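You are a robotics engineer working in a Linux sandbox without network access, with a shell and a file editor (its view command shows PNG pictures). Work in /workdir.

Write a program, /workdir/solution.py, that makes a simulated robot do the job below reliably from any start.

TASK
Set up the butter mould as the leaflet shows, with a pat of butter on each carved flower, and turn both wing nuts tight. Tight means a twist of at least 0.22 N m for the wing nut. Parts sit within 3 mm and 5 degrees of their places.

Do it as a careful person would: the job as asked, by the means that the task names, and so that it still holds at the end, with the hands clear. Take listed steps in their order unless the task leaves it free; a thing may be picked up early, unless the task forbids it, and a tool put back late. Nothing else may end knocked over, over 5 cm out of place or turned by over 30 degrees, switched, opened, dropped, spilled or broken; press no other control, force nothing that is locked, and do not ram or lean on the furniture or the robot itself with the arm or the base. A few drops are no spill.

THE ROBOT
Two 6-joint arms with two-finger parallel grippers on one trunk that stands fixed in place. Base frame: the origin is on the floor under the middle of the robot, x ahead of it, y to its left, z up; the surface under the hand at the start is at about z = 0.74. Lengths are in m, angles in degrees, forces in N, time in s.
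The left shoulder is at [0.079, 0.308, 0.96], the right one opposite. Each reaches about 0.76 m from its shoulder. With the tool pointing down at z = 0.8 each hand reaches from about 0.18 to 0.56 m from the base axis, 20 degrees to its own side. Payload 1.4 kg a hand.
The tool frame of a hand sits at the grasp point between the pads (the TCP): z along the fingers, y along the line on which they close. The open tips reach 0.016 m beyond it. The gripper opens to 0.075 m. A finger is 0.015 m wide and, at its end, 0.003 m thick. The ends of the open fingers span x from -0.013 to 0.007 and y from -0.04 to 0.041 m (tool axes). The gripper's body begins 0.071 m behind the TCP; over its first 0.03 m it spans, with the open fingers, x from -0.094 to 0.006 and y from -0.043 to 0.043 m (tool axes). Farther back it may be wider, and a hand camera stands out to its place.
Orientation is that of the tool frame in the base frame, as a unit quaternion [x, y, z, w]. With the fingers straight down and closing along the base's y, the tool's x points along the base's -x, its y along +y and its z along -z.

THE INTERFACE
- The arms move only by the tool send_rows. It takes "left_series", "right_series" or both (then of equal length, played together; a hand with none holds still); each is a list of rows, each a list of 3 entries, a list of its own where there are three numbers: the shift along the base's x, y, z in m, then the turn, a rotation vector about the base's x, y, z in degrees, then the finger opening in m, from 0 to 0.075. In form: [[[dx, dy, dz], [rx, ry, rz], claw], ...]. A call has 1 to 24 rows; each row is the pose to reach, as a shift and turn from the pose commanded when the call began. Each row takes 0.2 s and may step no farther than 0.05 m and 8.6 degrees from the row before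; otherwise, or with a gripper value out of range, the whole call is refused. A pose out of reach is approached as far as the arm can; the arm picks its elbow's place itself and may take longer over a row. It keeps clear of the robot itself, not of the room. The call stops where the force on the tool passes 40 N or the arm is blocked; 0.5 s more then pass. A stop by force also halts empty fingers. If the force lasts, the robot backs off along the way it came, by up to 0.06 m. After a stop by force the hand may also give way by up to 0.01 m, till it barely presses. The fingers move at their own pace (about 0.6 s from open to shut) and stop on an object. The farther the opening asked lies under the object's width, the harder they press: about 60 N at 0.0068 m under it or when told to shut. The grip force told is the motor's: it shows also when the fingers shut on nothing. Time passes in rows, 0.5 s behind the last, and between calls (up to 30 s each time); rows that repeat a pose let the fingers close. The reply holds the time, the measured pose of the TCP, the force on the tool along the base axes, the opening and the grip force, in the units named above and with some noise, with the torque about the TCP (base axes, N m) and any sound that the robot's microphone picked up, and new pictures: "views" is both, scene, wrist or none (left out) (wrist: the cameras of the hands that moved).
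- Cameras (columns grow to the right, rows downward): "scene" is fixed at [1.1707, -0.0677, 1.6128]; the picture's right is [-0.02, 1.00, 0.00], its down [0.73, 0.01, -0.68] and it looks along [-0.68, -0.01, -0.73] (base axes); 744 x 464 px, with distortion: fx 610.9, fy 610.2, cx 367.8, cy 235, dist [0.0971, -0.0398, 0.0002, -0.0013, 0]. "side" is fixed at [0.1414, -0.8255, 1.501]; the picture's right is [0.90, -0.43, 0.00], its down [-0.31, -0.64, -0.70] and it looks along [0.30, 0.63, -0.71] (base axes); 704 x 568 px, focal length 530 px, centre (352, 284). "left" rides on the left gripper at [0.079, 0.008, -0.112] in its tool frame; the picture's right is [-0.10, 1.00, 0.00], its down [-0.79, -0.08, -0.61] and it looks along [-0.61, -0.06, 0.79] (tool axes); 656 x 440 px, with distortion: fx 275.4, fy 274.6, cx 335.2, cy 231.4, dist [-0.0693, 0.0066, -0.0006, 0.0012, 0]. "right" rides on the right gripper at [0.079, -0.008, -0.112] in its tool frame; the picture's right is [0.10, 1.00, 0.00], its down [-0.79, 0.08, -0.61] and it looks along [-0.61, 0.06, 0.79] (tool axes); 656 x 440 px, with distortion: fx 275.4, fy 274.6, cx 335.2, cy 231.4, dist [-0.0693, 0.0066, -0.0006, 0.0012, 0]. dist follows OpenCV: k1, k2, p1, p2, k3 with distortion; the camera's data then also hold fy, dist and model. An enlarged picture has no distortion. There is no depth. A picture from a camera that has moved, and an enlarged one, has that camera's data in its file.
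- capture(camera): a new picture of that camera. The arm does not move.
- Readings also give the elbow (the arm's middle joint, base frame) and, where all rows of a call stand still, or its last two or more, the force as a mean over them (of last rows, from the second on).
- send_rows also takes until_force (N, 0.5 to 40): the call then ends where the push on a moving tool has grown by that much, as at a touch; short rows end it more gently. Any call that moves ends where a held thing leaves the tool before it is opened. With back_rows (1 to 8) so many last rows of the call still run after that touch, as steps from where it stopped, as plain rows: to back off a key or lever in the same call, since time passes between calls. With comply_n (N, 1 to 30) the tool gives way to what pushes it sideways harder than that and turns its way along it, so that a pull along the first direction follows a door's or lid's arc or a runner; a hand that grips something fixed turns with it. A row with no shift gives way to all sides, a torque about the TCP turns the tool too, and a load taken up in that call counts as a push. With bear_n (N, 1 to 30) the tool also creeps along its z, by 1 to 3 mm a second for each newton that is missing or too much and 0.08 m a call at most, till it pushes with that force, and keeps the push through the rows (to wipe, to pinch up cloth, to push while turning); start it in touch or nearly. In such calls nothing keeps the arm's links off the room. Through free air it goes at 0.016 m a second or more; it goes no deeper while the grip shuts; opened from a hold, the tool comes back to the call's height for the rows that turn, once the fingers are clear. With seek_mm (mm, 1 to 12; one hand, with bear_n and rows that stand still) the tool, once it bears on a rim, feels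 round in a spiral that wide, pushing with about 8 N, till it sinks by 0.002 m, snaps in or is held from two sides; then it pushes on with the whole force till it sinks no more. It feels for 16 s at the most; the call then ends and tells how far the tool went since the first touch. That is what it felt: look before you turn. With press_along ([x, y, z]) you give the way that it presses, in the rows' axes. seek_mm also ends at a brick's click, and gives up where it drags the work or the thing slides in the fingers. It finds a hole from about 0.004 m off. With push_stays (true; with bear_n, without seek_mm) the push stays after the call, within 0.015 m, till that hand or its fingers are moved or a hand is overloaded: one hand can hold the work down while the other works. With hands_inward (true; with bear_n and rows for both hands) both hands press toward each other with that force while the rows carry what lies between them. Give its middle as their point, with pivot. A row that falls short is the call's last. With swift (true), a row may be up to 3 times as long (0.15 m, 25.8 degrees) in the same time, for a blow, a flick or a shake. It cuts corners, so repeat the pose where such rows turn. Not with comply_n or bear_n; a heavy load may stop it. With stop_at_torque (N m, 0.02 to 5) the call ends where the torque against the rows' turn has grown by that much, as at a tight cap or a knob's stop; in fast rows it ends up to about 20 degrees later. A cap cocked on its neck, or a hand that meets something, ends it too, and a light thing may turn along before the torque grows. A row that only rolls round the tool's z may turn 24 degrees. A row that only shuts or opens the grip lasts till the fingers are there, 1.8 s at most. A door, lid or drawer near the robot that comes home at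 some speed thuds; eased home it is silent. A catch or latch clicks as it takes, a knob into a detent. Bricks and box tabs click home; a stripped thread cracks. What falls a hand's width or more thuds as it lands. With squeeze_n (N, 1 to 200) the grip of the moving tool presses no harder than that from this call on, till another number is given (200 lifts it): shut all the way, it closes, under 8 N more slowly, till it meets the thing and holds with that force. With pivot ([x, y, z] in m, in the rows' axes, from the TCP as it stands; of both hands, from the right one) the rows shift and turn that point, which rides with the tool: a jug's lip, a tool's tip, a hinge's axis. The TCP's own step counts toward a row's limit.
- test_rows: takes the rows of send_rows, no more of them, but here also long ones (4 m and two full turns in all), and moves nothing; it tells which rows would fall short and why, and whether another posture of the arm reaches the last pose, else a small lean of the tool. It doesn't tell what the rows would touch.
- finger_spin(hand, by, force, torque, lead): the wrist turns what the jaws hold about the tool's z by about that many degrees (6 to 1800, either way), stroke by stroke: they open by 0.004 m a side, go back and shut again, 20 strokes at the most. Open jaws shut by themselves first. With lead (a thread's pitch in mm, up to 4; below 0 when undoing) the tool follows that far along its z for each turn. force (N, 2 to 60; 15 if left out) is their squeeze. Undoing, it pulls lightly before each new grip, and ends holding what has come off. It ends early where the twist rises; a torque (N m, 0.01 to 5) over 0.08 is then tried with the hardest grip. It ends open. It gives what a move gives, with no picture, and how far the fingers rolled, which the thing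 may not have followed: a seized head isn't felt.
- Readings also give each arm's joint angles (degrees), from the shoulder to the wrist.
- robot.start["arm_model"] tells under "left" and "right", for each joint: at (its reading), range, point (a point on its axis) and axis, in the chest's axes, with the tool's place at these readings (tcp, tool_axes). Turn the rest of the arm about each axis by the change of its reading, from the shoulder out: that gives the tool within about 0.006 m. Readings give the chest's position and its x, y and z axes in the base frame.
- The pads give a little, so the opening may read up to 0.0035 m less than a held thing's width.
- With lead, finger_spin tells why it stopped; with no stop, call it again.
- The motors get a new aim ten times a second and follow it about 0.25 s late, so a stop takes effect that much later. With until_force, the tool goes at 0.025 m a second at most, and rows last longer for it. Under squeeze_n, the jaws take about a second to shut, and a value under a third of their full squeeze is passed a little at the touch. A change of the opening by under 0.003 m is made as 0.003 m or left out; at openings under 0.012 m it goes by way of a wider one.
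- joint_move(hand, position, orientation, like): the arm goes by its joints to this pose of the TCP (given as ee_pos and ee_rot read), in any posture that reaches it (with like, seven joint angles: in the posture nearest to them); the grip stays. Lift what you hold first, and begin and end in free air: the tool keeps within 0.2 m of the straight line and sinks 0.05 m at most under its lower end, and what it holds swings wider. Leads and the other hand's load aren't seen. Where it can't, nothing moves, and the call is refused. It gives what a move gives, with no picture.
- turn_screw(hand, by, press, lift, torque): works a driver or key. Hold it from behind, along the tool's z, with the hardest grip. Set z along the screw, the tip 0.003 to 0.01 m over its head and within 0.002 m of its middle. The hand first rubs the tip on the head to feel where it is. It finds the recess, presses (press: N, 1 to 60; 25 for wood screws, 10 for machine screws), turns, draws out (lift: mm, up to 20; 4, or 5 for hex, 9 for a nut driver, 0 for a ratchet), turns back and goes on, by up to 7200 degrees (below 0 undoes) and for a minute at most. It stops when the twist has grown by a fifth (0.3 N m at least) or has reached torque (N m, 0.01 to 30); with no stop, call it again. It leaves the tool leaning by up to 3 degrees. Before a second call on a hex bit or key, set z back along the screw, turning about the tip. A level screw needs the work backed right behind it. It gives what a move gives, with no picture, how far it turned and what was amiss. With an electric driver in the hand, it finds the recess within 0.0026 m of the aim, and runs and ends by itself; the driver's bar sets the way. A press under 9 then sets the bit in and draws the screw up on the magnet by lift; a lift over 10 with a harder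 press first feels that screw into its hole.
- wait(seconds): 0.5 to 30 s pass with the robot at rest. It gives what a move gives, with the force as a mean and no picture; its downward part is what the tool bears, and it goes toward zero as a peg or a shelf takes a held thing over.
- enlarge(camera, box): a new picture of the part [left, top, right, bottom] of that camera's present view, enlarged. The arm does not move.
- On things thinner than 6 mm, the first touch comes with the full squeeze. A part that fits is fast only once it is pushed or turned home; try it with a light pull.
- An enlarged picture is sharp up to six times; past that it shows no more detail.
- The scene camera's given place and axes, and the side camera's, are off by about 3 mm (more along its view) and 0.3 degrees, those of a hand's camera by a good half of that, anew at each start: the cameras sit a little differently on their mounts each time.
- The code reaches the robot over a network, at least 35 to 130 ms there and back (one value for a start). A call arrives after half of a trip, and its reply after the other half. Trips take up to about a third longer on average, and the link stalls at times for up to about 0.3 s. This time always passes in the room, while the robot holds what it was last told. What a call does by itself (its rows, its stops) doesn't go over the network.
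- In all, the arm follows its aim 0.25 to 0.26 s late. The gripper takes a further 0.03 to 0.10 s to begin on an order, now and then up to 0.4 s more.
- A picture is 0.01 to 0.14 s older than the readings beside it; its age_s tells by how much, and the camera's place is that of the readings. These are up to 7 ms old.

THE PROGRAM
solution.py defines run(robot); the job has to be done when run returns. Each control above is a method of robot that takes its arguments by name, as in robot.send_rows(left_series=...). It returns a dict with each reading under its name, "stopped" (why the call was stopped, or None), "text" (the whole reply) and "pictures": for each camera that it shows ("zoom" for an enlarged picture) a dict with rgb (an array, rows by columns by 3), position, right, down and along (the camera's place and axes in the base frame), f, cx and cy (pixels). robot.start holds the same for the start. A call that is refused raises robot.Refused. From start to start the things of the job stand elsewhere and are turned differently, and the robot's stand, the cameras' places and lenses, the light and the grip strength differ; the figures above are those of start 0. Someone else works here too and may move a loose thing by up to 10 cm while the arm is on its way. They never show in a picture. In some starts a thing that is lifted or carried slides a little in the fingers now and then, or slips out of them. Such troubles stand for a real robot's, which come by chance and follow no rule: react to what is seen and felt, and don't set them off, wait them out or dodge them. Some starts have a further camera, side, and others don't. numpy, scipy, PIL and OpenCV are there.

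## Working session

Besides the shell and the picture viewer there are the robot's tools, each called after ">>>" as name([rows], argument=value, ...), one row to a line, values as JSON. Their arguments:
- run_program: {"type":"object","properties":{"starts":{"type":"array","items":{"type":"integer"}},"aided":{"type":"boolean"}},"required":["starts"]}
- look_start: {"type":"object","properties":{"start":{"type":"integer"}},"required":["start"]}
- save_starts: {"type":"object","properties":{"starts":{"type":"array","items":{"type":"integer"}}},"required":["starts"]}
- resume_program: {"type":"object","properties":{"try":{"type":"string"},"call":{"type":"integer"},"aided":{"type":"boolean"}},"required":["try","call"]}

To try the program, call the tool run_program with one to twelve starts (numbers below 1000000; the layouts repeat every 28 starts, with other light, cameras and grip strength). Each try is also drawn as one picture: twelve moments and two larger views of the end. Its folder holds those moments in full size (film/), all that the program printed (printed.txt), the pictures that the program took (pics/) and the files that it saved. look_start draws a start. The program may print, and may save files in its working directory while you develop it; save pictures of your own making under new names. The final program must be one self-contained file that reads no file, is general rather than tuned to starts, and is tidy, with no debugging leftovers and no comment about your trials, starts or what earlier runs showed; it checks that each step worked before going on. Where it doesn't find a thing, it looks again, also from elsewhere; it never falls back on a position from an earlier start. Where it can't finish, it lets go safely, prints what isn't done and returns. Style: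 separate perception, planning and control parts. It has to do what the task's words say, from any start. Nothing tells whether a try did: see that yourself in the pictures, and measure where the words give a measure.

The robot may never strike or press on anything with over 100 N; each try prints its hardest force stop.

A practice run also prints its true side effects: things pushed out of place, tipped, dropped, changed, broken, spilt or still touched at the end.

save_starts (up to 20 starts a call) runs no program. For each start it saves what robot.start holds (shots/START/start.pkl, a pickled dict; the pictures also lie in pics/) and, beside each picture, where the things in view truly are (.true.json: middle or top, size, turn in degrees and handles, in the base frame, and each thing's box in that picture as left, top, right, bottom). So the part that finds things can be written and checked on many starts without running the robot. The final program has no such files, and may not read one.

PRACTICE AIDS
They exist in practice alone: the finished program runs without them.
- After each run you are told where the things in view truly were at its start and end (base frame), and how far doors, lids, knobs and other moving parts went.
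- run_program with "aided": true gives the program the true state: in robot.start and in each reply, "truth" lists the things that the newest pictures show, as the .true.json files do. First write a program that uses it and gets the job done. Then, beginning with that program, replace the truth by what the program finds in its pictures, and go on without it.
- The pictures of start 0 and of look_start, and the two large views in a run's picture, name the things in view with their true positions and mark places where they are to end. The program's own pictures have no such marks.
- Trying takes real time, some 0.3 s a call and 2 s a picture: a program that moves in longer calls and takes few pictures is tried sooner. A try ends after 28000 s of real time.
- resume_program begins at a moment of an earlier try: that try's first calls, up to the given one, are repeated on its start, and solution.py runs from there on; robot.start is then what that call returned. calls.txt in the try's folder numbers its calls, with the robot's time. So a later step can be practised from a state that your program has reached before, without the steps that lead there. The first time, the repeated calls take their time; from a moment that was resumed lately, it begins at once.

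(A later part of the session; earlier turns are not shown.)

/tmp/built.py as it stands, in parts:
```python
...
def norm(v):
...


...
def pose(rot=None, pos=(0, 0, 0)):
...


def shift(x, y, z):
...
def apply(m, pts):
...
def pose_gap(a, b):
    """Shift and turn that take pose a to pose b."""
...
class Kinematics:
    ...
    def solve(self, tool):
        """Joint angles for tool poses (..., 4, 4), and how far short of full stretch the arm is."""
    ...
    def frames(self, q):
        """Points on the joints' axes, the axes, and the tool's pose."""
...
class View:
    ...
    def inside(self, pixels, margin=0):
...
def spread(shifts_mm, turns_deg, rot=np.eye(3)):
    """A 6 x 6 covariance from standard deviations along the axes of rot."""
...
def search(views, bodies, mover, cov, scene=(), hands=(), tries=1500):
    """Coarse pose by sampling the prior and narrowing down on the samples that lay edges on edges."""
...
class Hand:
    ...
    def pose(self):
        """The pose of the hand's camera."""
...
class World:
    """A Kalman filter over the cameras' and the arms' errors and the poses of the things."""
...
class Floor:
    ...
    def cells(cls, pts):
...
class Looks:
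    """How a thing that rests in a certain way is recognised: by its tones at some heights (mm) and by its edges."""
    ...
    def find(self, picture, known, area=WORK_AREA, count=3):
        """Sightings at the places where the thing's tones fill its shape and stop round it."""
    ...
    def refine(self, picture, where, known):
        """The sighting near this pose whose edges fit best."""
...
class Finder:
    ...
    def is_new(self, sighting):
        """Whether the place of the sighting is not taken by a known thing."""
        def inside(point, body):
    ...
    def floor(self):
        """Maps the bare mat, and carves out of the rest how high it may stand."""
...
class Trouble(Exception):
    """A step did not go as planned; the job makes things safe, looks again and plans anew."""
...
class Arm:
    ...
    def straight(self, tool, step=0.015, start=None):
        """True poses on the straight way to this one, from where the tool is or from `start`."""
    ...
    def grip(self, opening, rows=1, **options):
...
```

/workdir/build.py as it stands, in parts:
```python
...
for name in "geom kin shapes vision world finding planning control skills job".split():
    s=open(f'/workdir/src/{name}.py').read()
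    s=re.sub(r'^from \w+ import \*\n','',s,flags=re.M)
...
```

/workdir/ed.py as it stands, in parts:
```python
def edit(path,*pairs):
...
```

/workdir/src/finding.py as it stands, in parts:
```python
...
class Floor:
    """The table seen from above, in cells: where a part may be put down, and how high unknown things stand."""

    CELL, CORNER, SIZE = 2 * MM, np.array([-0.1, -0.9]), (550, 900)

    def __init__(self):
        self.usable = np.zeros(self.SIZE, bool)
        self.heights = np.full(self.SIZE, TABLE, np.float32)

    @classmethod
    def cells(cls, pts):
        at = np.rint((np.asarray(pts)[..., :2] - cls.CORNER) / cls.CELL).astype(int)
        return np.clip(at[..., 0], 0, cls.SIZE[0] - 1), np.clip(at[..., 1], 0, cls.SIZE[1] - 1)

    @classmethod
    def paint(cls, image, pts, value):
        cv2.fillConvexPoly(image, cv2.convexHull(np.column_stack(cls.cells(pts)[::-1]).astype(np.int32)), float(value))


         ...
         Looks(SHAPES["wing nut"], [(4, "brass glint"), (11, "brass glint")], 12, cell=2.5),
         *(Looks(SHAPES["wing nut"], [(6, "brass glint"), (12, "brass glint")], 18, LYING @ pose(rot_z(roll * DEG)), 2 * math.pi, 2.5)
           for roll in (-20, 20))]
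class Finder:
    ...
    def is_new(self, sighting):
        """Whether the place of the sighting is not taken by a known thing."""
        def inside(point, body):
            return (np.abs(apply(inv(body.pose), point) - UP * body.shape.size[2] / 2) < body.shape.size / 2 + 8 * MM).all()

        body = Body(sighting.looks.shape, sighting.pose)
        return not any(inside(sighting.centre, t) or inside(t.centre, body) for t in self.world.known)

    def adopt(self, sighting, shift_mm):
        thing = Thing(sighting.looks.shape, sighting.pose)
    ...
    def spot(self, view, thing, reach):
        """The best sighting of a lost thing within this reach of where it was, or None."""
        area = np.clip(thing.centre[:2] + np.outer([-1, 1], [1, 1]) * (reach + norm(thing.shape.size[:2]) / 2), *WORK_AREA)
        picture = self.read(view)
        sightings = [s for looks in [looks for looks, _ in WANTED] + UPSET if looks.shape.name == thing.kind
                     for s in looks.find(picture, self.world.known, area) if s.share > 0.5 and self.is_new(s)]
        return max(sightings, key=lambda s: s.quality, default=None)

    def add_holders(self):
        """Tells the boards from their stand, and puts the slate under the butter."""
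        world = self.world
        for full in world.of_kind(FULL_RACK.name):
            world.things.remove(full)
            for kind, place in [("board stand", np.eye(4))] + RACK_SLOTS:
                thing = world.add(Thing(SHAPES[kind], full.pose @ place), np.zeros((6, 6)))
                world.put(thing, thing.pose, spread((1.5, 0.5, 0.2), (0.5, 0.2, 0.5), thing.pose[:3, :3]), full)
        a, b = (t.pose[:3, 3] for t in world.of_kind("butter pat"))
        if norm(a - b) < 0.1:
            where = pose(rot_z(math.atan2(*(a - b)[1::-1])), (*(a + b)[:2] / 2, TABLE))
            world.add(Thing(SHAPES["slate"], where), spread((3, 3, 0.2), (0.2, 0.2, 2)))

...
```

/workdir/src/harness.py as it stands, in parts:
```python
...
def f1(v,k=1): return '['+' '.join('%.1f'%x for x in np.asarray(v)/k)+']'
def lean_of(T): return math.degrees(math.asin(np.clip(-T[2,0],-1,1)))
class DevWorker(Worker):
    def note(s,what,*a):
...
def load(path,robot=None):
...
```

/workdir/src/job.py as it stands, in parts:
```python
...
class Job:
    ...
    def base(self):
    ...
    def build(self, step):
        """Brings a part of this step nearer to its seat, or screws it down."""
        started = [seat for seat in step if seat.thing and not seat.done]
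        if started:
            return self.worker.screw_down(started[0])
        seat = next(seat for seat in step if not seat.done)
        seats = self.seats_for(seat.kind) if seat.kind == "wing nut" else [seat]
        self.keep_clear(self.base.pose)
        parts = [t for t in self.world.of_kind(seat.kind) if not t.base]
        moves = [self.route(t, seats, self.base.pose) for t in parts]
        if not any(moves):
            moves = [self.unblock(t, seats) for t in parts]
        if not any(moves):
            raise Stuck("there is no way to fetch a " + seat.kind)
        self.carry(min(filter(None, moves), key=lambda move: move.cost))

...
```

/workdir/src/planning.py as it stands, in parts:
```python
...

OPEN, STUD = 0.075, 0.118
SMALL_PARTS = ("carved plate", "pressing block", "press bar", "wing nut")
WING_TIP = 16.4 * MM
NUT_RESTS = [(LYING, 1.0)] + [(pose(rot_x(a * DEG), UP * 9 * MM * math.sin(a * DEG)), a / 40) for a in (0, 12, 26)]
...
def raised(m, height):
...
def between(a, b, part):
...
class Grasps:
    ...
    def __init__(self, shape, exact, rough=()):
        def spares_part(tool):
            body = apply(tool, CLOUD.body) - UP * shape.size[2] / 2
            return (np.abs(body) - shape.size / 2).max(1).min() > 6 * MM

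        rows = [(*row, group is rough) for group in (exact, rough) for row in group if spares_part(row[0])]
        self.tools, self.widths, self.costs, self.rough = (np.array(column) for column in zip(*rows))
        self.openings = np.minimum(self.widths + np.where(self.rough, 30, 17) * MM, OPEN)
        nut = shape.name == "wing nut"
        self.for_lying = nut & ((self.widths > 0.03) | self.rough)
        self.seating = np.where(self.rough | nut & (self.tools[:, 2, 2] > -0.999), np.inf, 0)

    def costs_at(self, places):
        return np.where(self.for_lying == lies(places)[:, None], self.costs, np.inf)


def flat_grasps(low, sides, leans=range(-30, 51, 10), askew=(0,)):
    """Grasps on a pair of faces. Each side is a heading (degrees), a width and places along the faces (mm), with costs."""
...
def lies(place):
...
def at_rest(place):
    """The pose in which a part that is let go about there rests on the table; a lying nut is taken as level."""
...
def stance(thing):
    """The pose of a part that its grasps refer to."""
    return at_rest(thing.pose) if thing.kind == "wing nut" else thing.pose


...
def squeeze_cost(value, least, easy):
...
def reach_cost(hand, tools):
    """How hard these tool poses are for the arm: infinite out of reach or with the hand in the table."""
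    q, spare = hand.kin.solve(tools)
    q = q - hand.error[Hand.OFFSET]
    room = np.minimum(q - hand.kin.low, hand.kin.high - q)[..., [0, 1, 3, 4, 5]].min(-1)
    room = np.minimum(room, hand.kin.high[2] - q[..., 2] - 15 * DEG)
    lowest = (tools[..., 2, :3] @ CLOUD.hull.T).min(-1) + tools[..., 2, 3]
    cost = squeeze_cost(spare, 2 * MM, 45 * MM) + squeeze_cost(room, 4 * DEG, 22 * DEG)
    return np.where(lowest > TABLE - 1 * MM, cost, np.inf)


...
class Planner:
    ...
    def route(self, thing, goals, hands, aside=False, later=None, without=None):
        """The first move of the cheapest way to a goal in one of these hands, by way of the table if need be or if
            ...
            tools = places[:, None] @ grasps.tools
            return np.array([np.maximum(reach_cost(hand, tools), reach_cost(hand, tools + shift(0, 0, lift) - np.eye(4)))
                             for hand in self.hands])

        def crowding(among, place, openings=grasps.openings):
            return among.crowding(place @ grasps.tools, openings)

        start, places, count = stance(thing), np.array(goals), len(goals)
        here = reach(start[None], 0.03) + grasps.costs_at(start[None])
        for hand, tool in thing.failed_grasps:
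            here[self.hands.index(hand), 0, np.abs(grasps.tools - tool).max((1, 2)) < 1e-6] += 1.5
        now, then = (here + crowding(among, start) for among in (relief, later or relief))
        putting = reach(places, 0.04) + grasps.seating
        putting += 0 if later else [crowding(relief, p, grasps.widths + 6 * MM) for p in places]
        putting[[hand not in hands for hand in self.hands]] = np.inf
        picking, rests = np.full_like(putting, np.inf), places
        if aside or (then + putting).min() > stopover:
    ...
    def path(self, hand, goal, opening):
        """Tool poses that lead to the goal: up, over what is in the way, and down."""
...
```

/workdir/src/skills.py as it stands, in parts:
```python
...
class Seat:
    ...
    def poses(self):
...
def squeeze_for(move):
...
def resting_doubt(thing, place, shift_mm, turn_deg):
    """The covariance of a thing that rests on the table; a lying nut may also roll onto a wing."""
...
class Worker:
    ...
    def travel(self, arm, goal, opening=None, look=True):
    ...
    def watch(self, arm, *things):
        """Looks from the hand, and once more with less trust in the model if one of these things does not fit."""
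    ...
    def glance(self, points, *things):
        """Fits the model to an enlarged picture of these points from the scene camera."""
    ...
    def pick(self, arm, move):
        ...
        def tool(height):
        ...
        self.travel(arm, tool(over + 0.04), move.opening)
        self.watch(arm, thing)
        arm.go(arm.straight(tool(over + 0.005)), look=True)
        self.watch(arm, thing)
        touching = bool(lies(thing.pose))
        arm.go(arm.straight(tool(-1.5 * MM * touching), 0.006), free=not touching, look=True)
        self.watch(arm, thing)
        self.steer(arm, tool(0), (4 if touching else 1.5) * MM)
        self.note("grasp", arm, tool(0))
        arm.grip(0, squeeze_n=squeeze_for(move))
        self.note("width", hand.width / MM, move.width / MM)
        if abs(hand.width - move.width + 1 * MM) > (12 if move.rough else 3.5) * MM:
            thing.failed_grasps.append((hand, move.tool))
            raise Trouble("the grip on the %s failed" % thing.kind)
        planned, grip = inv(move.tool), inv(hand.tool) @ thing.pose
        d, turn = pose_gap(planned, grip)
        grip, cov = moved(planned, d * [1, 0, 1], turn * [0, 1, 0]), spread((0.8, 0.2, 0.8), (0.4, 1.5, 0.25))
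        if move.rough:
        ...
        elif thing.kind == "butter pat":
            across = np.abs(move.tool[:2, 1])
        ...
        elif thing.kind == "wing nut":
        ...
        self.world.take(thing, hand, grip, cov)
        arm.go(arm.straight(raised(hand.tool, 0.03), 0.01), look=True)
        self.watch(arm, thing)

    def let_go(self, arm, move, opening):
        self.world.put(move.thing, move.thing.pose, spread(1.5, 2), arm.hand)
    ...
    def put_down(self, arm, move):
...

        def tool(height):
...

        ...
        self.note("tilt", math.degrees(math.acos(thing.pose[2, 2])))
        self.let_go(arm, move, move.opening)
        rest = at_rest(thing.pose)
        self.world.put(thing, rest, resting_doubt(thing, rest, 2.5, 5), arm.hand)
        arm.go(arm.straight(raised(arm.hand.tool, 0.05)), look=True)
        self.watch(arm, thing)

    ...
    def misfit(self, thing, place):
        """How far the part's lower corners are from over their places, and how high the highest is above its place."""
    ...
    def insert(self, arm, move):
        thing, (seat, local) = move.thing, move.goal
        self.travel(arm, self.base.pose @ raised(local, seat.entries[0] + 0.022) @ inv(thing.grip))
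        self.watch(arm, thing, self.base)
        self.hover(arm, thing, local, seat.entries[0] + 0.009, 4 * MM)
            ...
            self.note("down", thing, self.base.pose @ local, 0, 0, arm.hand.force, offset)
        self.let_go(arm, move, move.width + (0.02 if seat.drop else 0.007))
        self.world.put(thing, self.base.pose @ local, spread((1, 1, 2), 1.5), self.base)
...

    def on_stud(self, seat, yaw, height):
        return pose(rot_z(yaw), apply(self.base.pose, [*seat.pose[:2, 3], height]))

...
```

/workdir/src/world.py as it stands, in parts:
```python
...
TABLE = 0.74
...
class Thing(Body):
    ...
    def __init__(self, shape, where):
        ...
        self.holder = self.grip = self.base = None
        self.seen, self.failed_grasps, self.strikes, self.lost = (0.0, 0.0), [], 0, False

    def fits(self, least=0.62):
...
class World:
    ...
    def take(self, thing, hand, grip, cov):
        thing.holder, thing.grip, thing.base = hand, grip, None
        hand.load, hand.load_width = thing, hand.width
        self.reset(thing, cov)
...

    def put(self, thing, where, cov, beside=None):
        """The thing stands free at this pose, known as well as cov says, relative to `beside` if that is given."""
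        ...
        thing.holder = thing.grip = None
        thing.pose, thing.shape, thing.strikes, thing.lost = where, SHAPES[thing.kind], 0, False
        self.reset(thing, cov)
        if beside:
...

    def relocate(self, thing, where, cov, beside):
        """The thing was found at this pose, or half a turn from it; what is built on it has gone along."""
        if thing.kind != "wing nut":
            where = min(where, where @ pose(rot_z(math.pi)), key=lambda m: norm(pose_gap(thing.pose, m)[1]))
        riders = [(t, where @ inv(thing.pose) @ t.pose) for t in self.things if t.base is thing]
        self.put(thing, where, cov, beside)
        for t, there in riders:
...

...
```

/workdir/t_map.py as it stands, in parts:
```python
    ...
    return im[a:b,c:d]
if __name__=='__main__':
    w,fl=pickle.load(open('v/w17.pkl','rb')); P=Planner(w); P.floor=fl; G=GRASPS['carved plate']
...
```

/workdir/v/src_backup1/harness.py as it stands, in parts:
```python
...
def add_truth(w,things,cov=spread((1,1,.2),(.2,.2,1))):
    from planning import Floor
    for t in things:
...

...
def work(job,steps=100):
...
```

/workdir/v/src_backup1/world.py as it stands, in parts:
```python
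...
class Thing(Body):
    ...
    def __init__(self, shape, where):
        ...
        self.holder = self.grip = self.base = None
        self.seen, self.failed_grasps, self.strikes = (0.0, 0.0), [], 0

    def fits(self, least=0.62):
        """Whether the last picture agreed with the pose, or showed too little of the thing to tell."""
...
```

```bash
cd /workdir; cat > t_guard.py <<'EOF'
import sys; sys.path.insert(0,'/workdir/src')
from harness import *
import re
st,out=pickle.load(open('runs/040_start0/probe.pkl','rb'))
w=World(st); hand=w.hands['left']
for a,t in [o for o in out if 'body' in o[1]][:6]: print(t[:400].replace('\n',' | '))
from collections import Counter
print(Counter(re.sub(r'[-\d.]+','N',t)[:170] for _,t in out).most_common(8))
EOF
python t_guard.py
```

```text
left hand would fall short: row 15, 16 (row 15: the arm would meet the robot's body; short by 0.007 m and 0.0 degrees; no clear posture reaches the last pose from here; it does with the tool turned by [-1.0, 15.0, 1.0] degrees about the base axes)
left hand would fall short: row 16 (row 16: the arm would meet the robot's body; short by 0.004 m and 0.0 degrees; no clear posture reaches the last pose from here; it does with the tool turned by [12.0, 24.0, -13.0] degrees about the base axes)
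left hand would fall short: row 13, 14, 15, 16 (row 13: the arm would meet the robot's body; short by 0.006 m and 0.0 degrees; no clear posture reaches the last pose from here; it does with the tool turned by [-14.0, 27.0, 0.0] degrees about the base axes)
left hand would fall short: row 16 (row 16: the arm would meet the robot's body; short by 0.008 m and 0.0 degrees; no clear posture reaches the last pose from here; it does with the tool turned by [-13.0, 22.0, -15.0] degrees about the base axes)
left hand would fall short: row 13, 14, 15, 16 (row 13: the arm would meet the robot's body; short by 0.006 m and 0.0 degrees; no clear posture reaches the last pose from here)
left hand would fall short: row 8, 9, 10, 11, 12, 13, 14, 15, 16 (row 8: the arm would meet the robot's body; short by 0.026 m and 8.0 degrees; no clear posture reaches the last pose from here)
[('every row is in reach', 397), ("left hand would fall short: row N (row N: the arm would meet the robot's body; short by N m and N degrees; no clear posture reaches the last pose from here; it does with ", 20), ("left hand would fall short: row N, N (row N: the arm would meet the robot's body; short by N m and N degrees; no clear posture reaches the last pose from here; it does wi", 9), ("left hand would fall short: row N, N, N, N (row N: the arm would meet the robot's body; short by N m and N degrees; no clear posture reaches the last pose from here; it d", 8), ("left hand would fall short: row N, N, N (row N: the arm would meet the robot's body; short by N m and N degrees; no clear posture reaches the last pose from here)", 7), ('left hand would fall short: row N, N, N, N, N, N, N, N, N (row N: joint N at its end (N is at the shoulder); short by N m and N degrees; another posture of the arm reache', 6), ("left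 hand would fall short: row N, N, N (row N: the arm would meet the robot's body; short by N m and N degrees; no clear posture reaches the last pose from here; it does", 6), ("left hand would fall short: row N, N, N, N, N, N, N, N (row N: the arm would meet the robot's body; short by N m and N degrees; no clear posture reaches the last pose fro", 6)]
```

```bash
cd /workdir; cat > t_guard.py <<'EOF'
import sys; sys.path.insert(0,'/workdir/src')
from harness import *
import re
st,out=pickle.load(open('runs/040_start0/probe.pkl','rb'))
w=World(st); hand=w.hands['left']
def feats(T):
    q=hand.kin.solve(T)[0]; j=hand.kin.frames(q)[0]
    return j,apply(T,CLOUD.at(OPEN))
def boxd(p,lo,hi):
    d=np.maximum(np.maximum(lo-p,p-hi),0); return np.linalg.norm(d,axis=-1)
lo,hi=np.array([-.075,-.4,.85]),np.array([.125,.4,.91])
rows=[]
for aims,t in out:
    if 'body' in t:
        k=int(re.search(r'\(row (\d+)',t).group(1))-1
        T=aims[k]; j,c=feats(T)
        i=np.argmin(boxd(c,lo,hi))
        if k>8: rows.append((boxd(c,lo,hi).min(),k,c[i],apply(inv(T),c[i]),j[3],j[4],T[:3,3]))
for r in sorted(rows,key=lambda r:r[0]): print('%.0f'%(r[0]/MM),r[1],*[f1(x,MM) for x in r[2:]])
ok=[]
for aims,t in out:
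    if t.startswith('every'):
        T=aims[-1]; j,c=feats(T); i=np.argmin(boxd(c,lo,hi)); ok.append((boxd(c,lo,hi).min(),0,c[i],apply(inv(T),c[i]),j[3],j[4],T[:3,3]))
print()
for r in sorted(ok,key=lambda r:r[0])[:25]: print('%.0f'%(r[0]/MM),r[1],*[f1(x,MM) for x in r[2:]])
EOF
python t_guard.py | sed 's/\.[0-9]//g'
```

```text
0 15 [118 141 909] [83 -20 -136] [166 104 1064] [184 71 1000] [209 31 835]
0 13 [123 -67 863] [101 -20 -122] [238 -53 1027] [245 -68 955] [263 -71 784]
0 12 [120 369 907] [87 -20 -105] [274 334 1006] [259 332 933] [182 364 783]
0 14 [124 250 900] [-26 -44 -12] [144 149 1108] [136 164 1036] [176 259 899]
0 13 [68 -141 908] [87 -20 -105] [185 -118 1067] [186 -122 993] [174 -122 821]
0 13 [89 -85 884] [83 -20 -136] [162 -87 1047] [171 -121 982] [219 -156 820]
0 14 [118 -186 909] [94 20 -114] [243 -113 1023] [243 -114 949] [197 -150 787]
0 12 [119 118 867] [-87 -37 -47] [152 91 1066] [151 93 993] [221 134 841]
0 15 [103 65 905] [83 -20 -136] [186 138 1053] [189 134 979] [205 143 808]
0 15 [94 63 908] [87 -20 -105] [195 26 1068] [201 14 995] [194 18 823]
0 13 [123 394 883] [-41 51 -29] [152 453 1091] [149 447 1017] [191 384 863]
0 15 [122 -194 875] [92 -20 -129] [241 -145 1009] [242 -147 935] [228 -150 763]
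0 10 [122 -141 906] [-72 -37 -43] [190 -140 1091] [191 -145 1018] [191 -145 846]
0 13 [122 -43 907] [79 -20 -112] [181 21 1080] [177 30 1007] [198 49 837]
0 14 [122 141 866] [-80 -59 -45] [180 113 1065] [179 115 991] [223 164 832]
0 14 [124 115 875] [-80 -37 -45] [158 80 1074] [153 91 1001] [206 168 857]
0 15 [122 163 881] [-64 -37 -41] [142 124 1080] [140 129 1007] [200 184 855]
0 14 [122 -75 881] [83 -20 -136] [210 -11 1031] [210 -11 957] [230 -2 786]
0 15 [124 17 861] [101 20 -122] [200 32 1064] [205 22 990] [280 46 838]
1 15 [113 180 910] [87 -20 -105] [246 128 1035] [242 132 961] [192 159 798]
1 15 [121 394 910] [7 -63 -70] [107 442 1091] [112 457 1019] [157 460 853]
1 13 [126 388 868] [101 -20 -122] [247 372 1015] [260 377 942] [252 379 770]
4 10 [129 60 904] [7 -63 -52] [171 129 1084] [195 93 1023] [190 16 869]
5 15 [129 53 904] [-94 -62 -56] [198 117 1076] [204 109 1003] [206 121 831]
5 13 [129 223 896] [101 -20 -122] [185 155 1062] [204 133 994] [217 110 824]
5 13 [59 405 887] [101 -20 -122] [177 458 1026] [183 466 952] [166 460 781]
7 15 [131 122 910] [7 -63 -52] [187 145 1105] [198 132 1033] [197 134 861]
7 10 [132 182 868] [-94 -62 -50] [239 181 1040] [233 185 966] [231 183 794]
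8 10 [132 7 903] [101 -20 -122] [219 -80 1045] [224 -92 972] [217 -82 801]
8 14 [129 -39 916] [87 20 -105] [224 46 1060] [223 48 986] [203 21 817]
10 15 [134 359 912] [7 -59 -46] [186 395 1112] [190 398 1039] [174 406 868]
10 12 [132 -125 916] [7 63 -52] [185 -172 1113] [184 -167 1040] [182 -168 868]
11 12 [133 276 917] [-23 -43 -7] [157 179 1130] [148 190 1058] [183 284 918]
11 14 [136 323 911] [6 41 3] [189 351 1156] [190 352 1082] [177 315 914]
12 15 [136 137 900] [-94 -62 -50] [262 186 1029] [254 190 956] [209 130 801]
12 9 [135 -267 914] [-94 -62 -50] [219 -155 1047] [231 -188 982] [210 -242 820]
13 15 [137 -145 897] [-94 -62 -50] [205 -32 1043] [217 -59 976] [209 -98 808]
13 9 [137 -134 903] [7 -63 -52] [204 -166 1094] [206 -170 1021] [202 -137 852]
14 14 [113 21 923] [87 -20 -105] [261 45 1021] [254 54 948] [169 46 799]
14 11 [137 335 915] [6 -43 -10] [184 328 1153] [183 328 1079] [182 333 907]
14 12 [139 126 901] [7 -63 -52] [224 80 1082] [220 86 1009] [200 145 848]
15 14 [85 346 925] [87 -20 -105] [214 382 1059] [214 382 985] [169 376 819]
15 14 [139 311 913] [7 -63 -52] [215 259 1096] [212 260 1022] [202 319 861]
16 14 [139 344 914] [6 -43 -10] [190 285 1140] [189 285 1066] [183 342 904]
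17 15 [139 318 917] [-9 40 13] [153 371 1171] [152 371 1097] [178 333 931]
17 14 [139 310 918] [7 49 -26] [173 287 1140] [184 285 1067] [184 284 895]
17 15 [137 -60 921] [-56 -56 -40] [207 -8 1101] [216 -27 1030] [203 -55 861]
18 13 [141 -19 916] [-48 -53 -34] [213 19 1102] [222 4 1030] [201 -26 862]
18 12 [141 371 917] [-7 -40 16] [192 272 1149] [185 273 1075] [181 374 935]
19 14 [143 -44 898] [7 63 -52] [227 -50 1084] [228 -51 1010] [191 -86 846]
23 15 [147 98 877] [7 -63 -52] [242 52 1054] [235 63 981] [203 127 825]
24 15 [145 412 858] [7 -50 -105] [178 442 1009] [183 449 936] [216 432 768]
24 13 [149 256 869] [7 -63 -52] [264 235 1039] [248 239 967] [192 303 817]
26 10 [150 61 884] [7 -63 -70] [206 60 1062] [215 44 990] [216 40 818]
27 15 [124 337 936] [101 -10 -122] [107 345 1123] [149 386 1078] [214 469 942]
28 15 [152 -67 846] [-94 -50 -105] [204 -100 994] [202 -94 921] [283 -41 778]
28 12 [153 -170 868] [-94 -63 -70] [235 -146 1033] [237 -150 959] [251 -125 789]
29 15 [154 380 870] [7 63 -52] [231 455 1044] [223 448 971] [217 371 817]
31 14 [105 331 940] [87 -20 -105] [105 322 1134] [150 343 1079] [244 325 936]
31 13 [155 358 871] [7 -63 -52] [239 388 1056] [237 387 982] [188 412 819]
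31 15 [155 240 865] [7 -63 -52] [236 151 1031] [224 161 959] [218 253 813]
33 15 [157 14 862] [-94 -63 -70] [231 2 1041] [225 13 968] [257 92 819]
33 10 [158 -211 848] [92 -20 -129] [225 -171 1038] [233 -193 968] [314 -195 816]
33 12 [157 -100 914] [87 20 -105] [264 1 979] [269 -6 905] [190 -93 780]
34 15 [158 -19 873] [7 63 -52] [260 -29 1043] [260 -29 969] [187 -76 821]
34 15 [159 -15 861] [-94 -50 -105] [222 -28 1006] [218 -20 933] [270 48 784]
35 11 [159 28 896] [7 63 -52] [262 78 1047] [268 72 974] [201 -22 847]
37 14 [162 113 859] [-94 -63 -70] [240 106 1038] [225 122 967] [226 226 830]
38 12 [162 223 916] [7 -49 -26] [232 240 1130] [231 240 1056] [193 263 890]
39 11 [157 422 854] [-64 57 -41] [198 487 1049] [191 477 976] [244 386 840]
41 12 [164 -119 838] [83 20 -136] [245 -103 1016] [244 -101 942] [308 -69 785]
42 12 [162 -96 832] [92 -20 -129] [245 -69 1006] [258 -94 938] [312 -105 775]
42 13 [158 50 824] [7 -63 -70] [196 107 994] [219 74 932] [228 12 772]
49 12 [108 448 845] [-94 63 -70] [154 498 1023] [155 500 950] [229 476 796]
60 13 [124 317 970] [87 -20 -105] [158 330 1156] [197 342 1095] [255 345 933]
63 11 [174 156 948] [6 -40 16] [121 250 1190] [153 224 1128] [197 190 965]
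66 15 [126 263 975] [87 20 -105] [125 268 1167] [171 246 1114] [264 253 969]
77 12 [124 281 987] [87 10 -105] [110 296 1180] [161 293 1127] [245 347 986]

0 0 [29 97 903] [83 -20 -136] [92 131 1085] [97 105 1016] [187 89 870]
0 0 [121 -106 890] [-87 -60 -47] [177 -146 1088] [176 -144 1014] [232 -110 854]
0 0 [100 -20 906] [87 -20 -105] [212 -34 1066] [216 -44 992] [208 -41 821]
0 0 [122 102 907] [92 -20 -129] [224 108 1059] [238 91 989] [254 87 818]
0 0 [123 135 894] [6 40 16] [195 191 1138] [198 190 1064] [163 124 909]
0 0 [77 52 891] [83 -20 -136] [133 91 1069] [146 57 1004] [234 37 858]
0 0 [55 -118 907] [101 -20 -122] [97 -79 1122] [100 -103 1052] [214 -119 925]
0 0 [124 393 881] [101 20 -122] [234 380 1035] [252 389 964] [258 389 792]
0 0 [123 146 874] [101 10 -122] [245 194 1014] [252 191 940] [237 184 769]
0 0 [119 -144 898] [101 -20 -122] [258 -92 1009] [258 -92 935] [208 -103 771]
0 0 [90 101 906] [83 -20 -136] [156 150 1078] [170 128 1009] [238 134 851]
0 0 [122 394 886] [6 43 -10] [198 307 1090] [184 306 1017] [163 414 885]
0 0 [87 370 907] [92 -20 -129] [130 348 1116] [126 346 1042] [189 247 916]
0 0 [121 -102 885] [101 -20 -122] [263 -106 1012] [264 -109 938] [232 -103 769]
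0 0 [97 99 908] [83 -20 -136] [134 149 1086] [153 109 1027] [257 92 891]
0 0 [109 16 896] [83 -20 -136] [232 20 1012] [235 16 938] [207 21 768]
0 0 [125 88 904] [7 -52 -34] [146 150 1116] [158 129 1046] [172 117 875]
1 0 [124 40 911] [6 -46 -18] [156 103 1129] [171 72 1064] [169 23 899]
5 0 [130 -133 910] [-15 -41 5] [172 -1 1112] [189 -45 1055] [173 -126 904]
5 0 [130 16 891] [6 40 16] [204 6 1144] [204 6 1070] [154 -17 907]
5 0 [129 -41 913] [6 -41 6] [73 96 1122] [76 51 1063] [154 -7 921]
5 0 [120 62 915] [94 -20 -114] [181 87 1105] [199 54 1041] [262 31 883]
6 0 [130 106 911] [-7 -40 16] [177 123 1166] [184 113 1093] [171 94 923]
6 0 [129 203 914] [-30 -46 -18] [166 173 1137] [166 174 1063] [179 184 891]
8 0 [67 -119 918] [87 -20 -105] [106 -78 1123] [110 -114 1058] [202 -149 917]
```

```bash
cd /workdir; grep -n -B6 -A10 "held thing left" runs/039_start0/log.txt | grep -v "^.*CK" | cut -c1-230 | head -40; grep -c "held thing left" runs/*/log.txt runs/*/printed.txt | grep -v ":0"; for f in $(grep -l "held thing left" runs/*/log.txt runs/*/printed.txt); do echo $f; awk '/=== move/{m=$0} /STOP.*held thing left/{print "   ",m; print "   ",prev; print "   ",$0} !/CK|  \[/{prev=$0}' $f | cut -c1-170; done
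```

```text
173-[291 681s] placed [1.5 0.7 0.4] [1.1 -0.6 0.3]
174-    truth [0.361, -0.055, 0.82] -91.0 0 [0.804, 0.836] est [367.6 -50.4 809.6] -90.2
176-[291 681s] === move press bar right cost 0.0 lean 10 w 28 [297.1 -418.1 740.1] -> [366.8 -88.0 836.9] True 
177-[297 694s] grasp miss [-0.2 0.7 -0.3] [-0.1 0.2 -0.2]
178-[298 695s] width 27.2 28.0
179:  [299] STOP stopped in row 5 (right hand): the held thing left the tool; the commanded pose is now the measured one
180:  [299] > stopped in row 5 (right hand): the held thing left the tool; the commanded pose is now the measured one
181:[299] TROUBLE stopped in row 5 (right hand): the held thing left the tool; the commanded pose is now the measured one
183:Trouble: stopped in row 5 (right hand): the held thing left the tool; the commanded pose is now the measured one
184-[302 703s] spot press bar was [295.3 -418.5 740.0] ('q 0.86 share 0.98', '[290.9 -418.1 740.4]', 88, 0) [([0.279, -0.421, 0.747], -93.0, 0)]
186-[302 703s] === move press bar right cost 0.0 lean 10 w 28 [290.9 -418.1 740.4] -> [367.0 -88.0 836.9] True 
187-[307 712s] grasp miss [0.6 0.6 0.2] [0.2 0.1 -0.1]
188-[308 714s] width 27.2 28.0
189-[312 724s] align [-0.1 -1.8 32.4] [-0.2 -0.3 -0.1]
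190-[316 730s] align [-0.1 -2.0 26.3] [-0.2 -0.0 0.1]
191-[317 733s] down [-1.3 -0.0 20.0] [0.3 0.2 0.1] entry 23 cmd 16 F [0.9 -0.6 0.0] off [0.0 0.0 0.0] T z117 t0
192-[319 736s] down [-0.4 -0.9 17.2] [0.8 0.0 -0.0] entry 23 cmd 16 F [-0.2 0.1 0.9] off [0.9 0.0 -0.1] T z114 t0
193-[320 739s] down [-0.7 -0.6 -0.2] [0.4 -0.0 0.1] entry 0 cmd 0 F [1.0 0.3 3.0] off [0.9 0.0 -0.1] T z97 t1
runs/039_start0/log.txt:4
runs/039_start11/log.txt:12
runs/039_start5/log.txt:16
runs/031_start3/printed.txt:3
runs/035_start15/printed.txt:3
runs/039_start0/log.txt
    [291 681s] === move press bar right cost 0.0 lean 10 w 28 [297.1 -418.1 740.1] -> [366.8 -88.0 836.9] True 
    [298 695s] width 27.2 28.0
      [299] STOP stopped in row 5 (right hand): the held thing left the tool; the commanded pose is now the measured one
runs/039_start11/log.txt
    [272 626s] === move wing nut left cost 0.0 lean 0 w 18 [521.2 323.2 739.8] -> [428.1 131.4 858.3] True 
    [512 1115s] look l wing  0.44/91 base 0.89/140 | bad: ['press', 'wing ']
      [513] STOP stopped in row 1 (left hand): the held thing left the tool; the commanded pose is now the measured one
    [272 626s] === move wing nut left cost 0.0 lean 0 w 18 [521.2 323.2 739.8] -> [428.1 131.4 858.3] True 
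    [548 1195s] look l wing  0.51/82 base 0.98/147 | bad: ['wing ', 'board']
      [549] STOP stopped in row 1 (left hand): the held thing left the tool; the commanded pose is now the measured one
    [272 626s] === move wing nut left cost 0.0 lean 0 w 18 [521.2 323.2 739.8] -> [428.1 131.4 858.3] True 
    [616 1315s] look l wing  0.48/81 base 0.98/145 | bad: ['leafl', 'wing ', 'board']
      [617] STOP stopped in row 1 (left hand): the held thing left the tool; the commanded pose is now the measured one
runs/039_start5/log.txt
    [31 104s] === move wing nut left cost 3.8 lean -24 w 46 [483.0 439.2 748.8] -> [480.0 440.0 743.9] False 
    [35 114s] width 44.0 46.0
      [36] STOP stopped in row 4 (left hand): the held thing left the tool; the commanded pose is now the measured one
    [39 122s] === move wing nut left cost 3.8 lean -24 w 46 [482.9 439.9 749.0] -> [480.0 440.0 743.9] False 
    [42 131s] grasp miss [0.5 -1.2 -0.3] [0.2 0.2 -0.3]
      [43] STOP stopped in row 1 (left hand): the held thing left the tool; the commanded pose is now the measured one
    [69 190s] === move wing nut left cost 3.8 lean -16 w 46 [539.9 440.3 748.4] -> [480.0 440.0 743.9] False 
    [73 201s] grasp miss [2.7 0.1 2.7] [0.5 0.7 -0.2]
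      [74] STOP stopped in row 1 (left hand): the held thing left the tool; the commanded pose is now the measured one
    [76 208s] === move wing nut left cost 3.8 lean -16 w 46 [540.1 440.2 748.3] -> [480.0 440.0 743.9] False 
    [83 219s] grasp miss [-26.8 -0.5 7.4] [-0.5 -1.4 -2.9]
      [84] STOP stopped in row 1 (left hand): the held thing left the tool; the commanded pose is now the measured one
runs/031_start3/printed.txt
    
    [321 731s] grasp miss [-0.4 1.1 -0.2] [0.4 -0.2 -0.2]
      [324] STOP stopped in row 2 (left hand): the held thing left the tool; the commanded pose is now the measured one
runs/035_start15/printed.txt
    [21 56s] === move wing nut right cost 3.3 lean -38 w 46 [419.7 -126.0 749.0] -> [460.0 -440.0 741.9] False
    [25 66s] width 45.0 46.0
      [27] STOP stopped in row 18 (right hand): the held thing left the tool; the commanded pose is now the measured one
```

```bash
cd /workdir; grep -E "stroke|twist|pull|=== move wing" runs/039_start17/log.txt | cut -c1-120 | tail -42; grep CK runs/039_start17/log.txt | sed -n '1p;2p;$p'; grep -c . runs/039_start17/calls.txt; ls runs/039_start17/pics | wc -l; du -sh runs; df -h /workdir | tail -1
```

```text
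[285 715s] stroke h117.7 w16.9 False 0.06 yaw 71 0.93 (-107.0, 116)
[290 732s] stroke h117.3 w16.9 False 0.06 yaw -108 0.94 (73.0, 115)
[296 751s] stroke h116.9 w16.9 False 0.05 yaw 73 0.93 (-107.0, 115)
[302 770s] stroke h116.4 w16.9 False 0.03 yaw -108 0.91 (73.0, 114)
[307 787s] stroke h115.8 w16.9 False 0.04 yaw 73 0.93 (-107.0, 114)
[313 806s] stroke h115.3 w16.9 False 0.01 yaw -107 0.95 (74.0, 113)
[319 823s] stroke h114.7 w16.9 False 0.04 yaw 74 0.95 (-106.0, 112)
[325 844s] stroke h114.0 w16.8 False 0.04 yaw -106 0.91 (75.0, 112)
[331 863s] stroke h113.3 w16.7 False 0.02 yaw 75 0.92 (-100.0, 111)
[336 880s] stroke h112.8 w16.0 True -0.05 yaw -106 0.77 (171.0, 111)
[338 882s] twist 0.11
[339 884s] twist 0.19
[340 885s] twist 0.17
[341 886s] twist 0.25
[342 887s] twist 0.33
[343 888s] twist 0.34
[344 890s] twist 0.36
[345 891s] twist 0.45
[346 892s] twist 0.58
[349 896s] === move wing nut right cost 0.0 lean 0 w 18 [439.4 -442.8 739.5] -> [403.4 -104.2 858.4] True 
[368 938s] pull 0.55 [-1.9 -1.1 -7.2]
[373 957s] stroke h117.2 w16.9 False 0.05 yaw 131 0.93 (-47.0, 117)
[379 975s] stroke h116.5 w16.9 False 0.04 yaw -47 0.95 (134.0, 116)
[385 994s] stroke h115.5 w16.9 False 0.03 yaw 133 0.94 (-46.0, 116)
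[391 1011s] stroke h114.9 w16.9 False 0.05 yaw -46 0.93 (134.0, 115)
[397 1029s] stroke h114.2 w16.9 False 0.02 yaw 134 0.96 (-47.0, 114)
[403 1048s] stroke h113.4 w16.9 False 0.05 yaw -46 0.95 (132.0, 114)
[409 1066s] stroke h112.9 w16.9 False 0.04 yaw 132 0.95 (-48.0, 113)
[415 1084s] stroke h112.2 w16.9 False 0.09 yaw -47 0.93 (133.0, 113)
[421 1103s] stroke h111.5 w16.9 False 0.02 yaw 133 0.96 (-46.0, 112)
[427 1120s] stroke h111.0 w16.9 False 0.02 yaw -46 0.97 (134.0, 111)
[433 1139s] stroke h111.0 w16.8 False 0.03 yaw 135 0.96 (-43.0, 111)
[438 1151s] stroke h111.0 w16.0 True -0.01 yaw -43 0.95 (-50.0, 111)
[440 1153s] twist 0.11
[441 1154s] twist 0.21
[442 1156s] twist 0.21
[443 1157s] twist 0.26
[444 1158s] twist 0.31
[445 1159s] twist 0.41
[446 1161s] twist 0.45
[447 1162s] twist 0.48
[448 1163s] twist 0.58
CK 11 90s real
CK 21 122s real
CK 451 1582s real
452
462
6.5G	runs
/dev/vda        252G  8.6G   73G  11% /
```

```bash
cd /workdir; cat ed.py; cp -r src v/src_backup2; python - <<'EOF'
from ed import edit
edit('planning',
('''    lowest = (tools[..., 2, :3] @ CLOUD.hull.T).min(-1) + tools[..., 2, 3]
    cost = squeeze_cost(spare, 2 * MM, 45 * MM) + squeeze_cost(room, 4 * DEG, 22 * DEG)
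    return np.where(lowest > TABLE - 1 * MM, cost, np.inf)
''','''    x, z = (tools[..., axis, :3] @ CLOUD.hull.T + tools[..., axis, 3:] for axis in (0, 2))
    off_body = np.sqrt((np.maximum(x - BODY_FRONT, 0) ** 2 + np.maximum(BODY_LOW - z, 0) ** 2).min(-1))
    cost = squeeze_cost(spare, 2 * MM, 45 * MM) + squeeze_cost(room, 4 * DEG, 22 * DEG) + squeeze_cost(off_body, 0.05, 0.075)
    return np.where(z.min(-1) > TABLE - 1 * MM, cost, np.inf)
'''),
('''infinite out of reach or with the hand in the table."""''','''infinite out of reach, or with the hand in the table or at the trunk."""'''),
('''OPEN, STUD = 0.075, 0.118
''','''OPEN, STUD = 0.075, 0.118
BODY_FRONT, BODY_LOW = 0.125, 0.85
'''),
('''        self.seating = np.where(self.rough | nut & (self.tools[:, 2, 2] > -0.999), np.inf, 0)

    def costs_at(self, places):
        return np.where(self.for_lying == lies(places)[:, None], self.costs, np.inf)
''','''        self.seating = np.where(self.rough | nut & (self.tools[:, 2, 2] > -0.999), np.inf, 0)
        self.need_level = self.for_lying & ~self.rough & ((LYING @ self.tools)[:, 2, 0] < -0.4)

    def costs_at(self, places, handled=True):
        """A lying nut that has been handled rolls onto a wing, whose tip a leaning hand would miss."""
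        return np.where(self.for_lying == lies(places)[:, None], self.costs + 6 * handled * self.need_level, np.inf)
'''),
('''    return at_rest(thing.pose) if thing.kind == "wing nut" else thing.pose
''','''    return between(at_rest(thing.pose), thing.pose, 0.15) if thing.kind == "wing nut" else thing.pose
'''),
('''grasps.costs_at(start[None])''','''grasps.costs_at(start[None], thing.handled)'''),
)
edit('world',
('''        self.seen, self.failed_grasps, self.strikes, self.lost = (0.0, 0.0), [], 0, False
''','''        self.seen, self.failed_grasps, self.strikes = (0.0, 0.0), [], 0
        self.lost, self.handled, self.guesses = False, False, []
'''),
('''        thing.pose, thing.shape, thing.strikes, thing.lost = where, SHAPES[thing.kind], 0, False
''','''        thing.pose, thing.shape, thing.strikes, thing.lost, thing.handled = where, SHAPES[thing.kind], 0, False, True
'''),
)
EOF
python - <<'EOF'
import sys; sys.path.insert(0,'/workdir/src')
from harness import *
g=GRASPS['wing nut']
for t,w,a,b in zip(g.tools,g.widths,g.for_lying,g.need_level): print(round(lean_of(LYING@t)),w,a,b,end=' | ')
print(len(CLOUD.hull))
EOF
```

```text
def edit(path,*pairs):
    path='/workdir/src/'+path+'.py'; s=open(path).read()
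    for a,b in pairs:
        if isinstance(a,tuple):
            i=s.index(a[0]); j=s.index(a[1],i) if a[1] else len(s); s=s[:i]+b+s[j:]
        else:
            assert s.count(a)==1,(path,a,s.count(a)); s=s.replace(a,b)
    open(path,'w').write(s)
-30 0.046 True False | -20 0.046 True False | -10 0.046 True False | 0 0.046 True False | 15 0.046 True False | 30 0.046 True True | 40 0.046 True True | 48 0.046 True True | -30 0.046 True False | -20 0.046 True False | -10 0.046 True False | 0 0.046 True False | 15 0.046 True False | 30 0.046 True True | 40 0.046 True True | 48 0.046 True True | 0 0.018000000000000002 False False | 0 0.018000000000000002 False False | 0 0.018000000000000002 False False | 0 0.018000000000000002 False False | 0 0.018000000000000002 False False | 0 0.018000000000000002 False False | 0 0.018000000000000002 False False | 0 0.018000000000000002 False False | 0 0.02 True False | 20 0.02 True False | 35 0.02 True False | 47 0.02 True False | 0 0.02 True False | 20 0.02 True False | 35 0.02 True False | 47 0.02 True False | 22
```

```bash
cd /workdir; python - <<'EOF'
from ed import edit
edit('planning',
('''    return between(at_rest(thing.pose), thing.pose, 0.15) if thing.kind == "wing nut" else thing.pose
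''','''    if thing.kind != "wing nut":
        return thing.pose
    return pose(between(at_rest(thing.pose), thing.pose, 0.15)[:3, :3], thing.pose[:3, 3])
'''))
edit('world',
('''        thing.holder, thing.grip, thing.base = hand, grip, None
''','''        thing.holder, thing.grip, thing.base, thing.lost = hand, grip, None, False
'''))
edit('finding',
('''    @classmethod
    def paint(''','''    def shun(self, point):
        i, j = self.cells(point)
        self.usable[max(i - 8, 0):i + 8, max(j - 8, 0):j + 8] = False

    @classmethod
    def paint('''),
('''         *(Looks(SHAPES["wing nut"], [(6,''','''         *(Looks(SHAPES[kind], [(low + 3, "tan"), (low + 45, "tan")], 45, shift(0, 0, low * MM))
           for kind in ("long side", "cross board") for low in (0, 8)),
         *(Looks(SHAPES["wing nut"], [(6,'''),
(('''        sightings = [s for looks in [looks for looks, _ in WANTED]''','''    def add_holders'''),
'''        ways = [looks for looks in [looks for looks, _ in WANTED] + UPSET if looks.shape.name == thing.kind]
        sightings = [s for looks in ways for s in looks.find(picture, self.world.known, area) if self.is_new(s)]
        sightings += [ways[0].refine(picture, where, self.world.known) for where in thing.guesses]
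        return max((s for s in sightings if s.share > 0.5), key=lambda s: s.quality, default=None)

'''),
('''        return not any(inside(sighting.centre, t) or inside(t.centre, body) for t in self.world.known)
''','''        return not any(inside(sighting.centre, t) or inside(t.centre, body) for t in self.world.known
                       if t.kind not in ("board stand", "slate"))
'''))
edit('skills',
('''        self.note("grasp", arm, tool(0))
        arm.grip(0, squeeze_n=squeeze_for(move))
''','''        self.note("grasp", arm, tool(0))
        thing.failed_grasps.append((hand, move.tool))
        if norm(pose_gap(hand.tool, tool(0))[0]) > 8 * MM:
            raise Trouble("the hand does not get to the " + thing.kind)
        thing.lost, thing.guesses = True, [thing.pose]
        arm.grip(0, squeeze_n=squeeze_for(move))
'''),
('''            thing.failed_grasps.append((hand, move.tool))
            raise Trouble("the grip on''','''            raise Trouble("the grip on'''),
('''        arm.go(arm.straight(raised(hand.tool, 0.03), 0.01), look=True)
        self.watch(arm, thing)
''','''        arm.go(arm.straight(raised(hand.tool, 0.03), 0.01), look=True)
        self.watch(arm, thing)
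        thing.failed_grasps.clear()
'''),
('''        self.let_go(arm, move, move.opening)
        rest =''','''        if apply(thing.pose, thing.shape.corners)[:, 2].min() > TABLE + 5 * MM:
            self.planner.floor.shun(move.place[:3, 3])
            move.tries += 1
            raise Trouble("the %s does not get down to the table" % thing.kind)
        self.let_go(arm, move, move.opening)
        rest ='''),
('''        self.world.put(thing, rest, resting_doubt(thing, rest, 2.5, 5), arm.hand)
''','''        self.world.put(thing, rest, resting_doubt(thing, rest, 2.5, 5), arm.hand)
        thing.guesses = []
'''),
('''        thing, (seat, local) = move.thing, move.goal
        self.travel(''','''        thing, (seat, local) = move.thing, move.goal
        thing.guesses.append(self.base.pose @ local)
        self.travel('''),
(('''        self.let_go(arm, move, move.width + (0.02''','''    def on_stud'''),
'''        if self.misfit(thing, self.base.pose @ local)[1] > seat.drop + 0.012:
            raise Trouble("the %s does not go down" % thing.kind)
        self.let_go(arm, move, move.width + (0.02 if seat.drop else 0.007))
        place, tilts = self.base.pose @ local, np.minimum(1.5, 2 * MM / thing.shape.size[[1, 0, 0]] / DEG)
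        self.world.put(thing, place, spread((1, 1, 1.5), tilts, place[:3, :3]), self.base)
        arm.go(arm.straight(raised(arm.hand.tool, 0.05), 0.01), look=True)
        self.watch(arm, thing, self.base)
        self.note("placed", thing, self.base.pose @ local)
        if not self.settle_in(thing, seat):
            self.glance(apply(thing.pose, thing.shape.corners), thing, self.base)
            if not self.settle_in(thing, seat):
                raise Trouble("the %s does not sit right" % thing.kind)

    def settle_in(self, thing, seat):
        """Takes the part as built in if it sits in the seat. Returns whether it does."""
        sideways, high = min(self.misfit(thing, self.base.pose @ local) for local in seat.poses())
        if sideways < 3.5 * MM and high < (8 if seat.drop else 3.5) * MM:
            thing.base, seat.thing, seat.done = self.base, thing, True
        return seat.done

'''))
edit('job',
('''        moves = [self.route(t, seats, self.base.pose) for t in parts]
''','''        if seat.kind != "wing nut" and any(self.worker.settle_in(t, seat) for t in parts):
            return None
        moves = [self.route(t, seats, self.base.pose) for t in parts]
'''))
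EOF
cat > replay.py <<'EOF'
import sys; sys.path.insert(0,'/workdir/src')
import harness
from harness import *
harness.REC=False
class End(Exception): pass
class Rob:
    class Refused(Exception): pass
    start=None
    def __init__(s,d,n,last): s.d,s.n,s.last=d,n,last
    def __getattr__(s,k):
        def call(**kw):
            s.n+=1
            if s.n>s.last: raise End('end')
            kk,kw0,r=pickle.load(open(f'{s.d}/rec/{s.n:03d}.pkl','rb'))
            if kk!=k: raise End(f'{s.n}: wanted {k}, was {kk}')
            return r
        return call
def patch(job):
    for t in job.world.things:
        for k,v in dict(handled=False,guesses=[]).items(): t.__dict__.setdefault(k,v)
def replay(d,n,last):
    d=os.path.abspath(d); job=load(f'{d}/ck/{n:03d}.pkl',Rob(d,n,last)); patch(job)
    os.makedirs('/tmp/rp',exist_ok=True); os.chdir('/tmp/rp')
    try: job.work()
    except End as e: print('END',e)
    os.chdir('/workdir'); return job
if __name__=='__main__': replay(sys.argv[1],int(sys.argv[2]),int(sys.argv[3]))
EOF
grep -nE "move press bar|placed|CK" runs/039_start5/log.txt | grep -A1 -B1 "press bar" | cut -c1-100 | head -24
```

```text
246:CK 325 975s real
247:[325 772s] === move press bar left cost 0.5 lean 30 w 28 [233.3 -256.9 740.5] -> [358.2 43.4 836
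254:[343 810s] placed [-0.1 0.3 1.6] [-0.0 -0.8 0.3]
257:CK 343 1026s real
259:[345 814s] === move press bar left cost 0.0 lean 10 w 28 [357.8 43.0 838.5] -> [358.1 43.1 836.9
266:[360 841s] placed [-0.1 0.7 2.7] [-0.0 -1.8 0.4]
269:CK 360 1072s real
271:[362 844s] === move press bar left cost 0.0 lean 10 w 28 [357.4 42.9 839.6] -> [358.1 43.0 836.9
278:[376 868s] placed [-0.3 0.3 4.7] [0.1 -2.8 0.5]
281:CK 376 1114s real
283:[376 868s] === move press bar left cost 0.0 lean 10 w 28 [357.9 42.7 841.6] -> [358.2 43.0 836.9
290:[391 895s] placed [-0.3 0.6 5.2] [-0.1 -2.9 0.4]
293:CK 391 1161s real
295:[391 895s] === move press bar left cost 0.0 lean 10 w 28 [357.5 42.6 842.1] -> [358.1 43.0 836.9
302:[404 920s] placed [-0.4 0.8 4.0] [-0.2 -2.4 0.4]
305:CK 404 1205s real
307:[404 920s] === move press bar left cost 0.0 lean 10 w 28 [357.3 42.6 840.9] -> [358.1 43.0 836.9
314:[419 946s] placed [-0.2 0.9 4.9] [0.0 -3.0 0.4]
317:CK 419 1250s real
319:[419 946s] === move press bar left cost 0.0 lean 10 w 28 [357.2 42.8 841.7] -> [358.1 43.0 836.9
333:[433 973s] placed [-0.3 0.2 1.4] [-0.0 -1.3 0.6]
336:CK 433 1299s real
338:[433 973s] === move press bar left cost 0.0 lean 10 w 28 [357.8 42.7 838.2] -> [358.0 42.9 836.9
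345:[446 996s] placed [-0.2 0.8 4.2] [-0.1 -2.3 0.6]
```

```bash
cd /workdir; python replay.py runs/039_start5 360 376 2>&1 | cut -c1-200; sed -n 271,282p runs/039_start5/log.txt | cut -c1-200
```

```text
[360 841s] === move press bar left cost 0.0 lean 10 w 28 [357.4 42.9 839.6] -> [358.1 43.0 836.9] True 
CK 362 0s real
END 362: wanted capture, was send_rows
[362 844s] === move press bar left cost 0.0 lean 10 w 28 [357.4 42.9 839.6] -> [358.1 43.0 836.9] True 
[365 850s] grasp miss [0.5 0.3 1.3] [-0.8 0.2 0.0]
[366 851s] width 27.0 28.0
[369 857s] align [0.1 0.5 32.1] [-0.0 -0.4 -0.0]
[372 860s] align [0.8 -0.7 26.6] [0.1 -0.0 0.3]
[373 863s] down [0.6 -0.9 16.4] [-0.0 0.0 0.2] entry 23 cmd 16 F [0.0 0.1 -0.3] off [0.0 0.0 0.0] T z113 t2
[374 865s] down [0.8 -0.7 -0.3] [0.0 0.1 0.2] entry 0 cmd 0 F [0.8 -1.1 2.3] off [0.0 0.0 0.0] T z97 t2
[376 868s] placed [-0.3 0.3 4.7] [0.1 -2.8 0.5]
    truth [0.359, 0.044, 0.844] -90.0 0 [0.837, 0.851] est [357.9 42.4 848.6] 89.9
[376] TROUBLE the press bar does not sit right
CK 376 1114s real
Trouble: the press bar does not sit right
```

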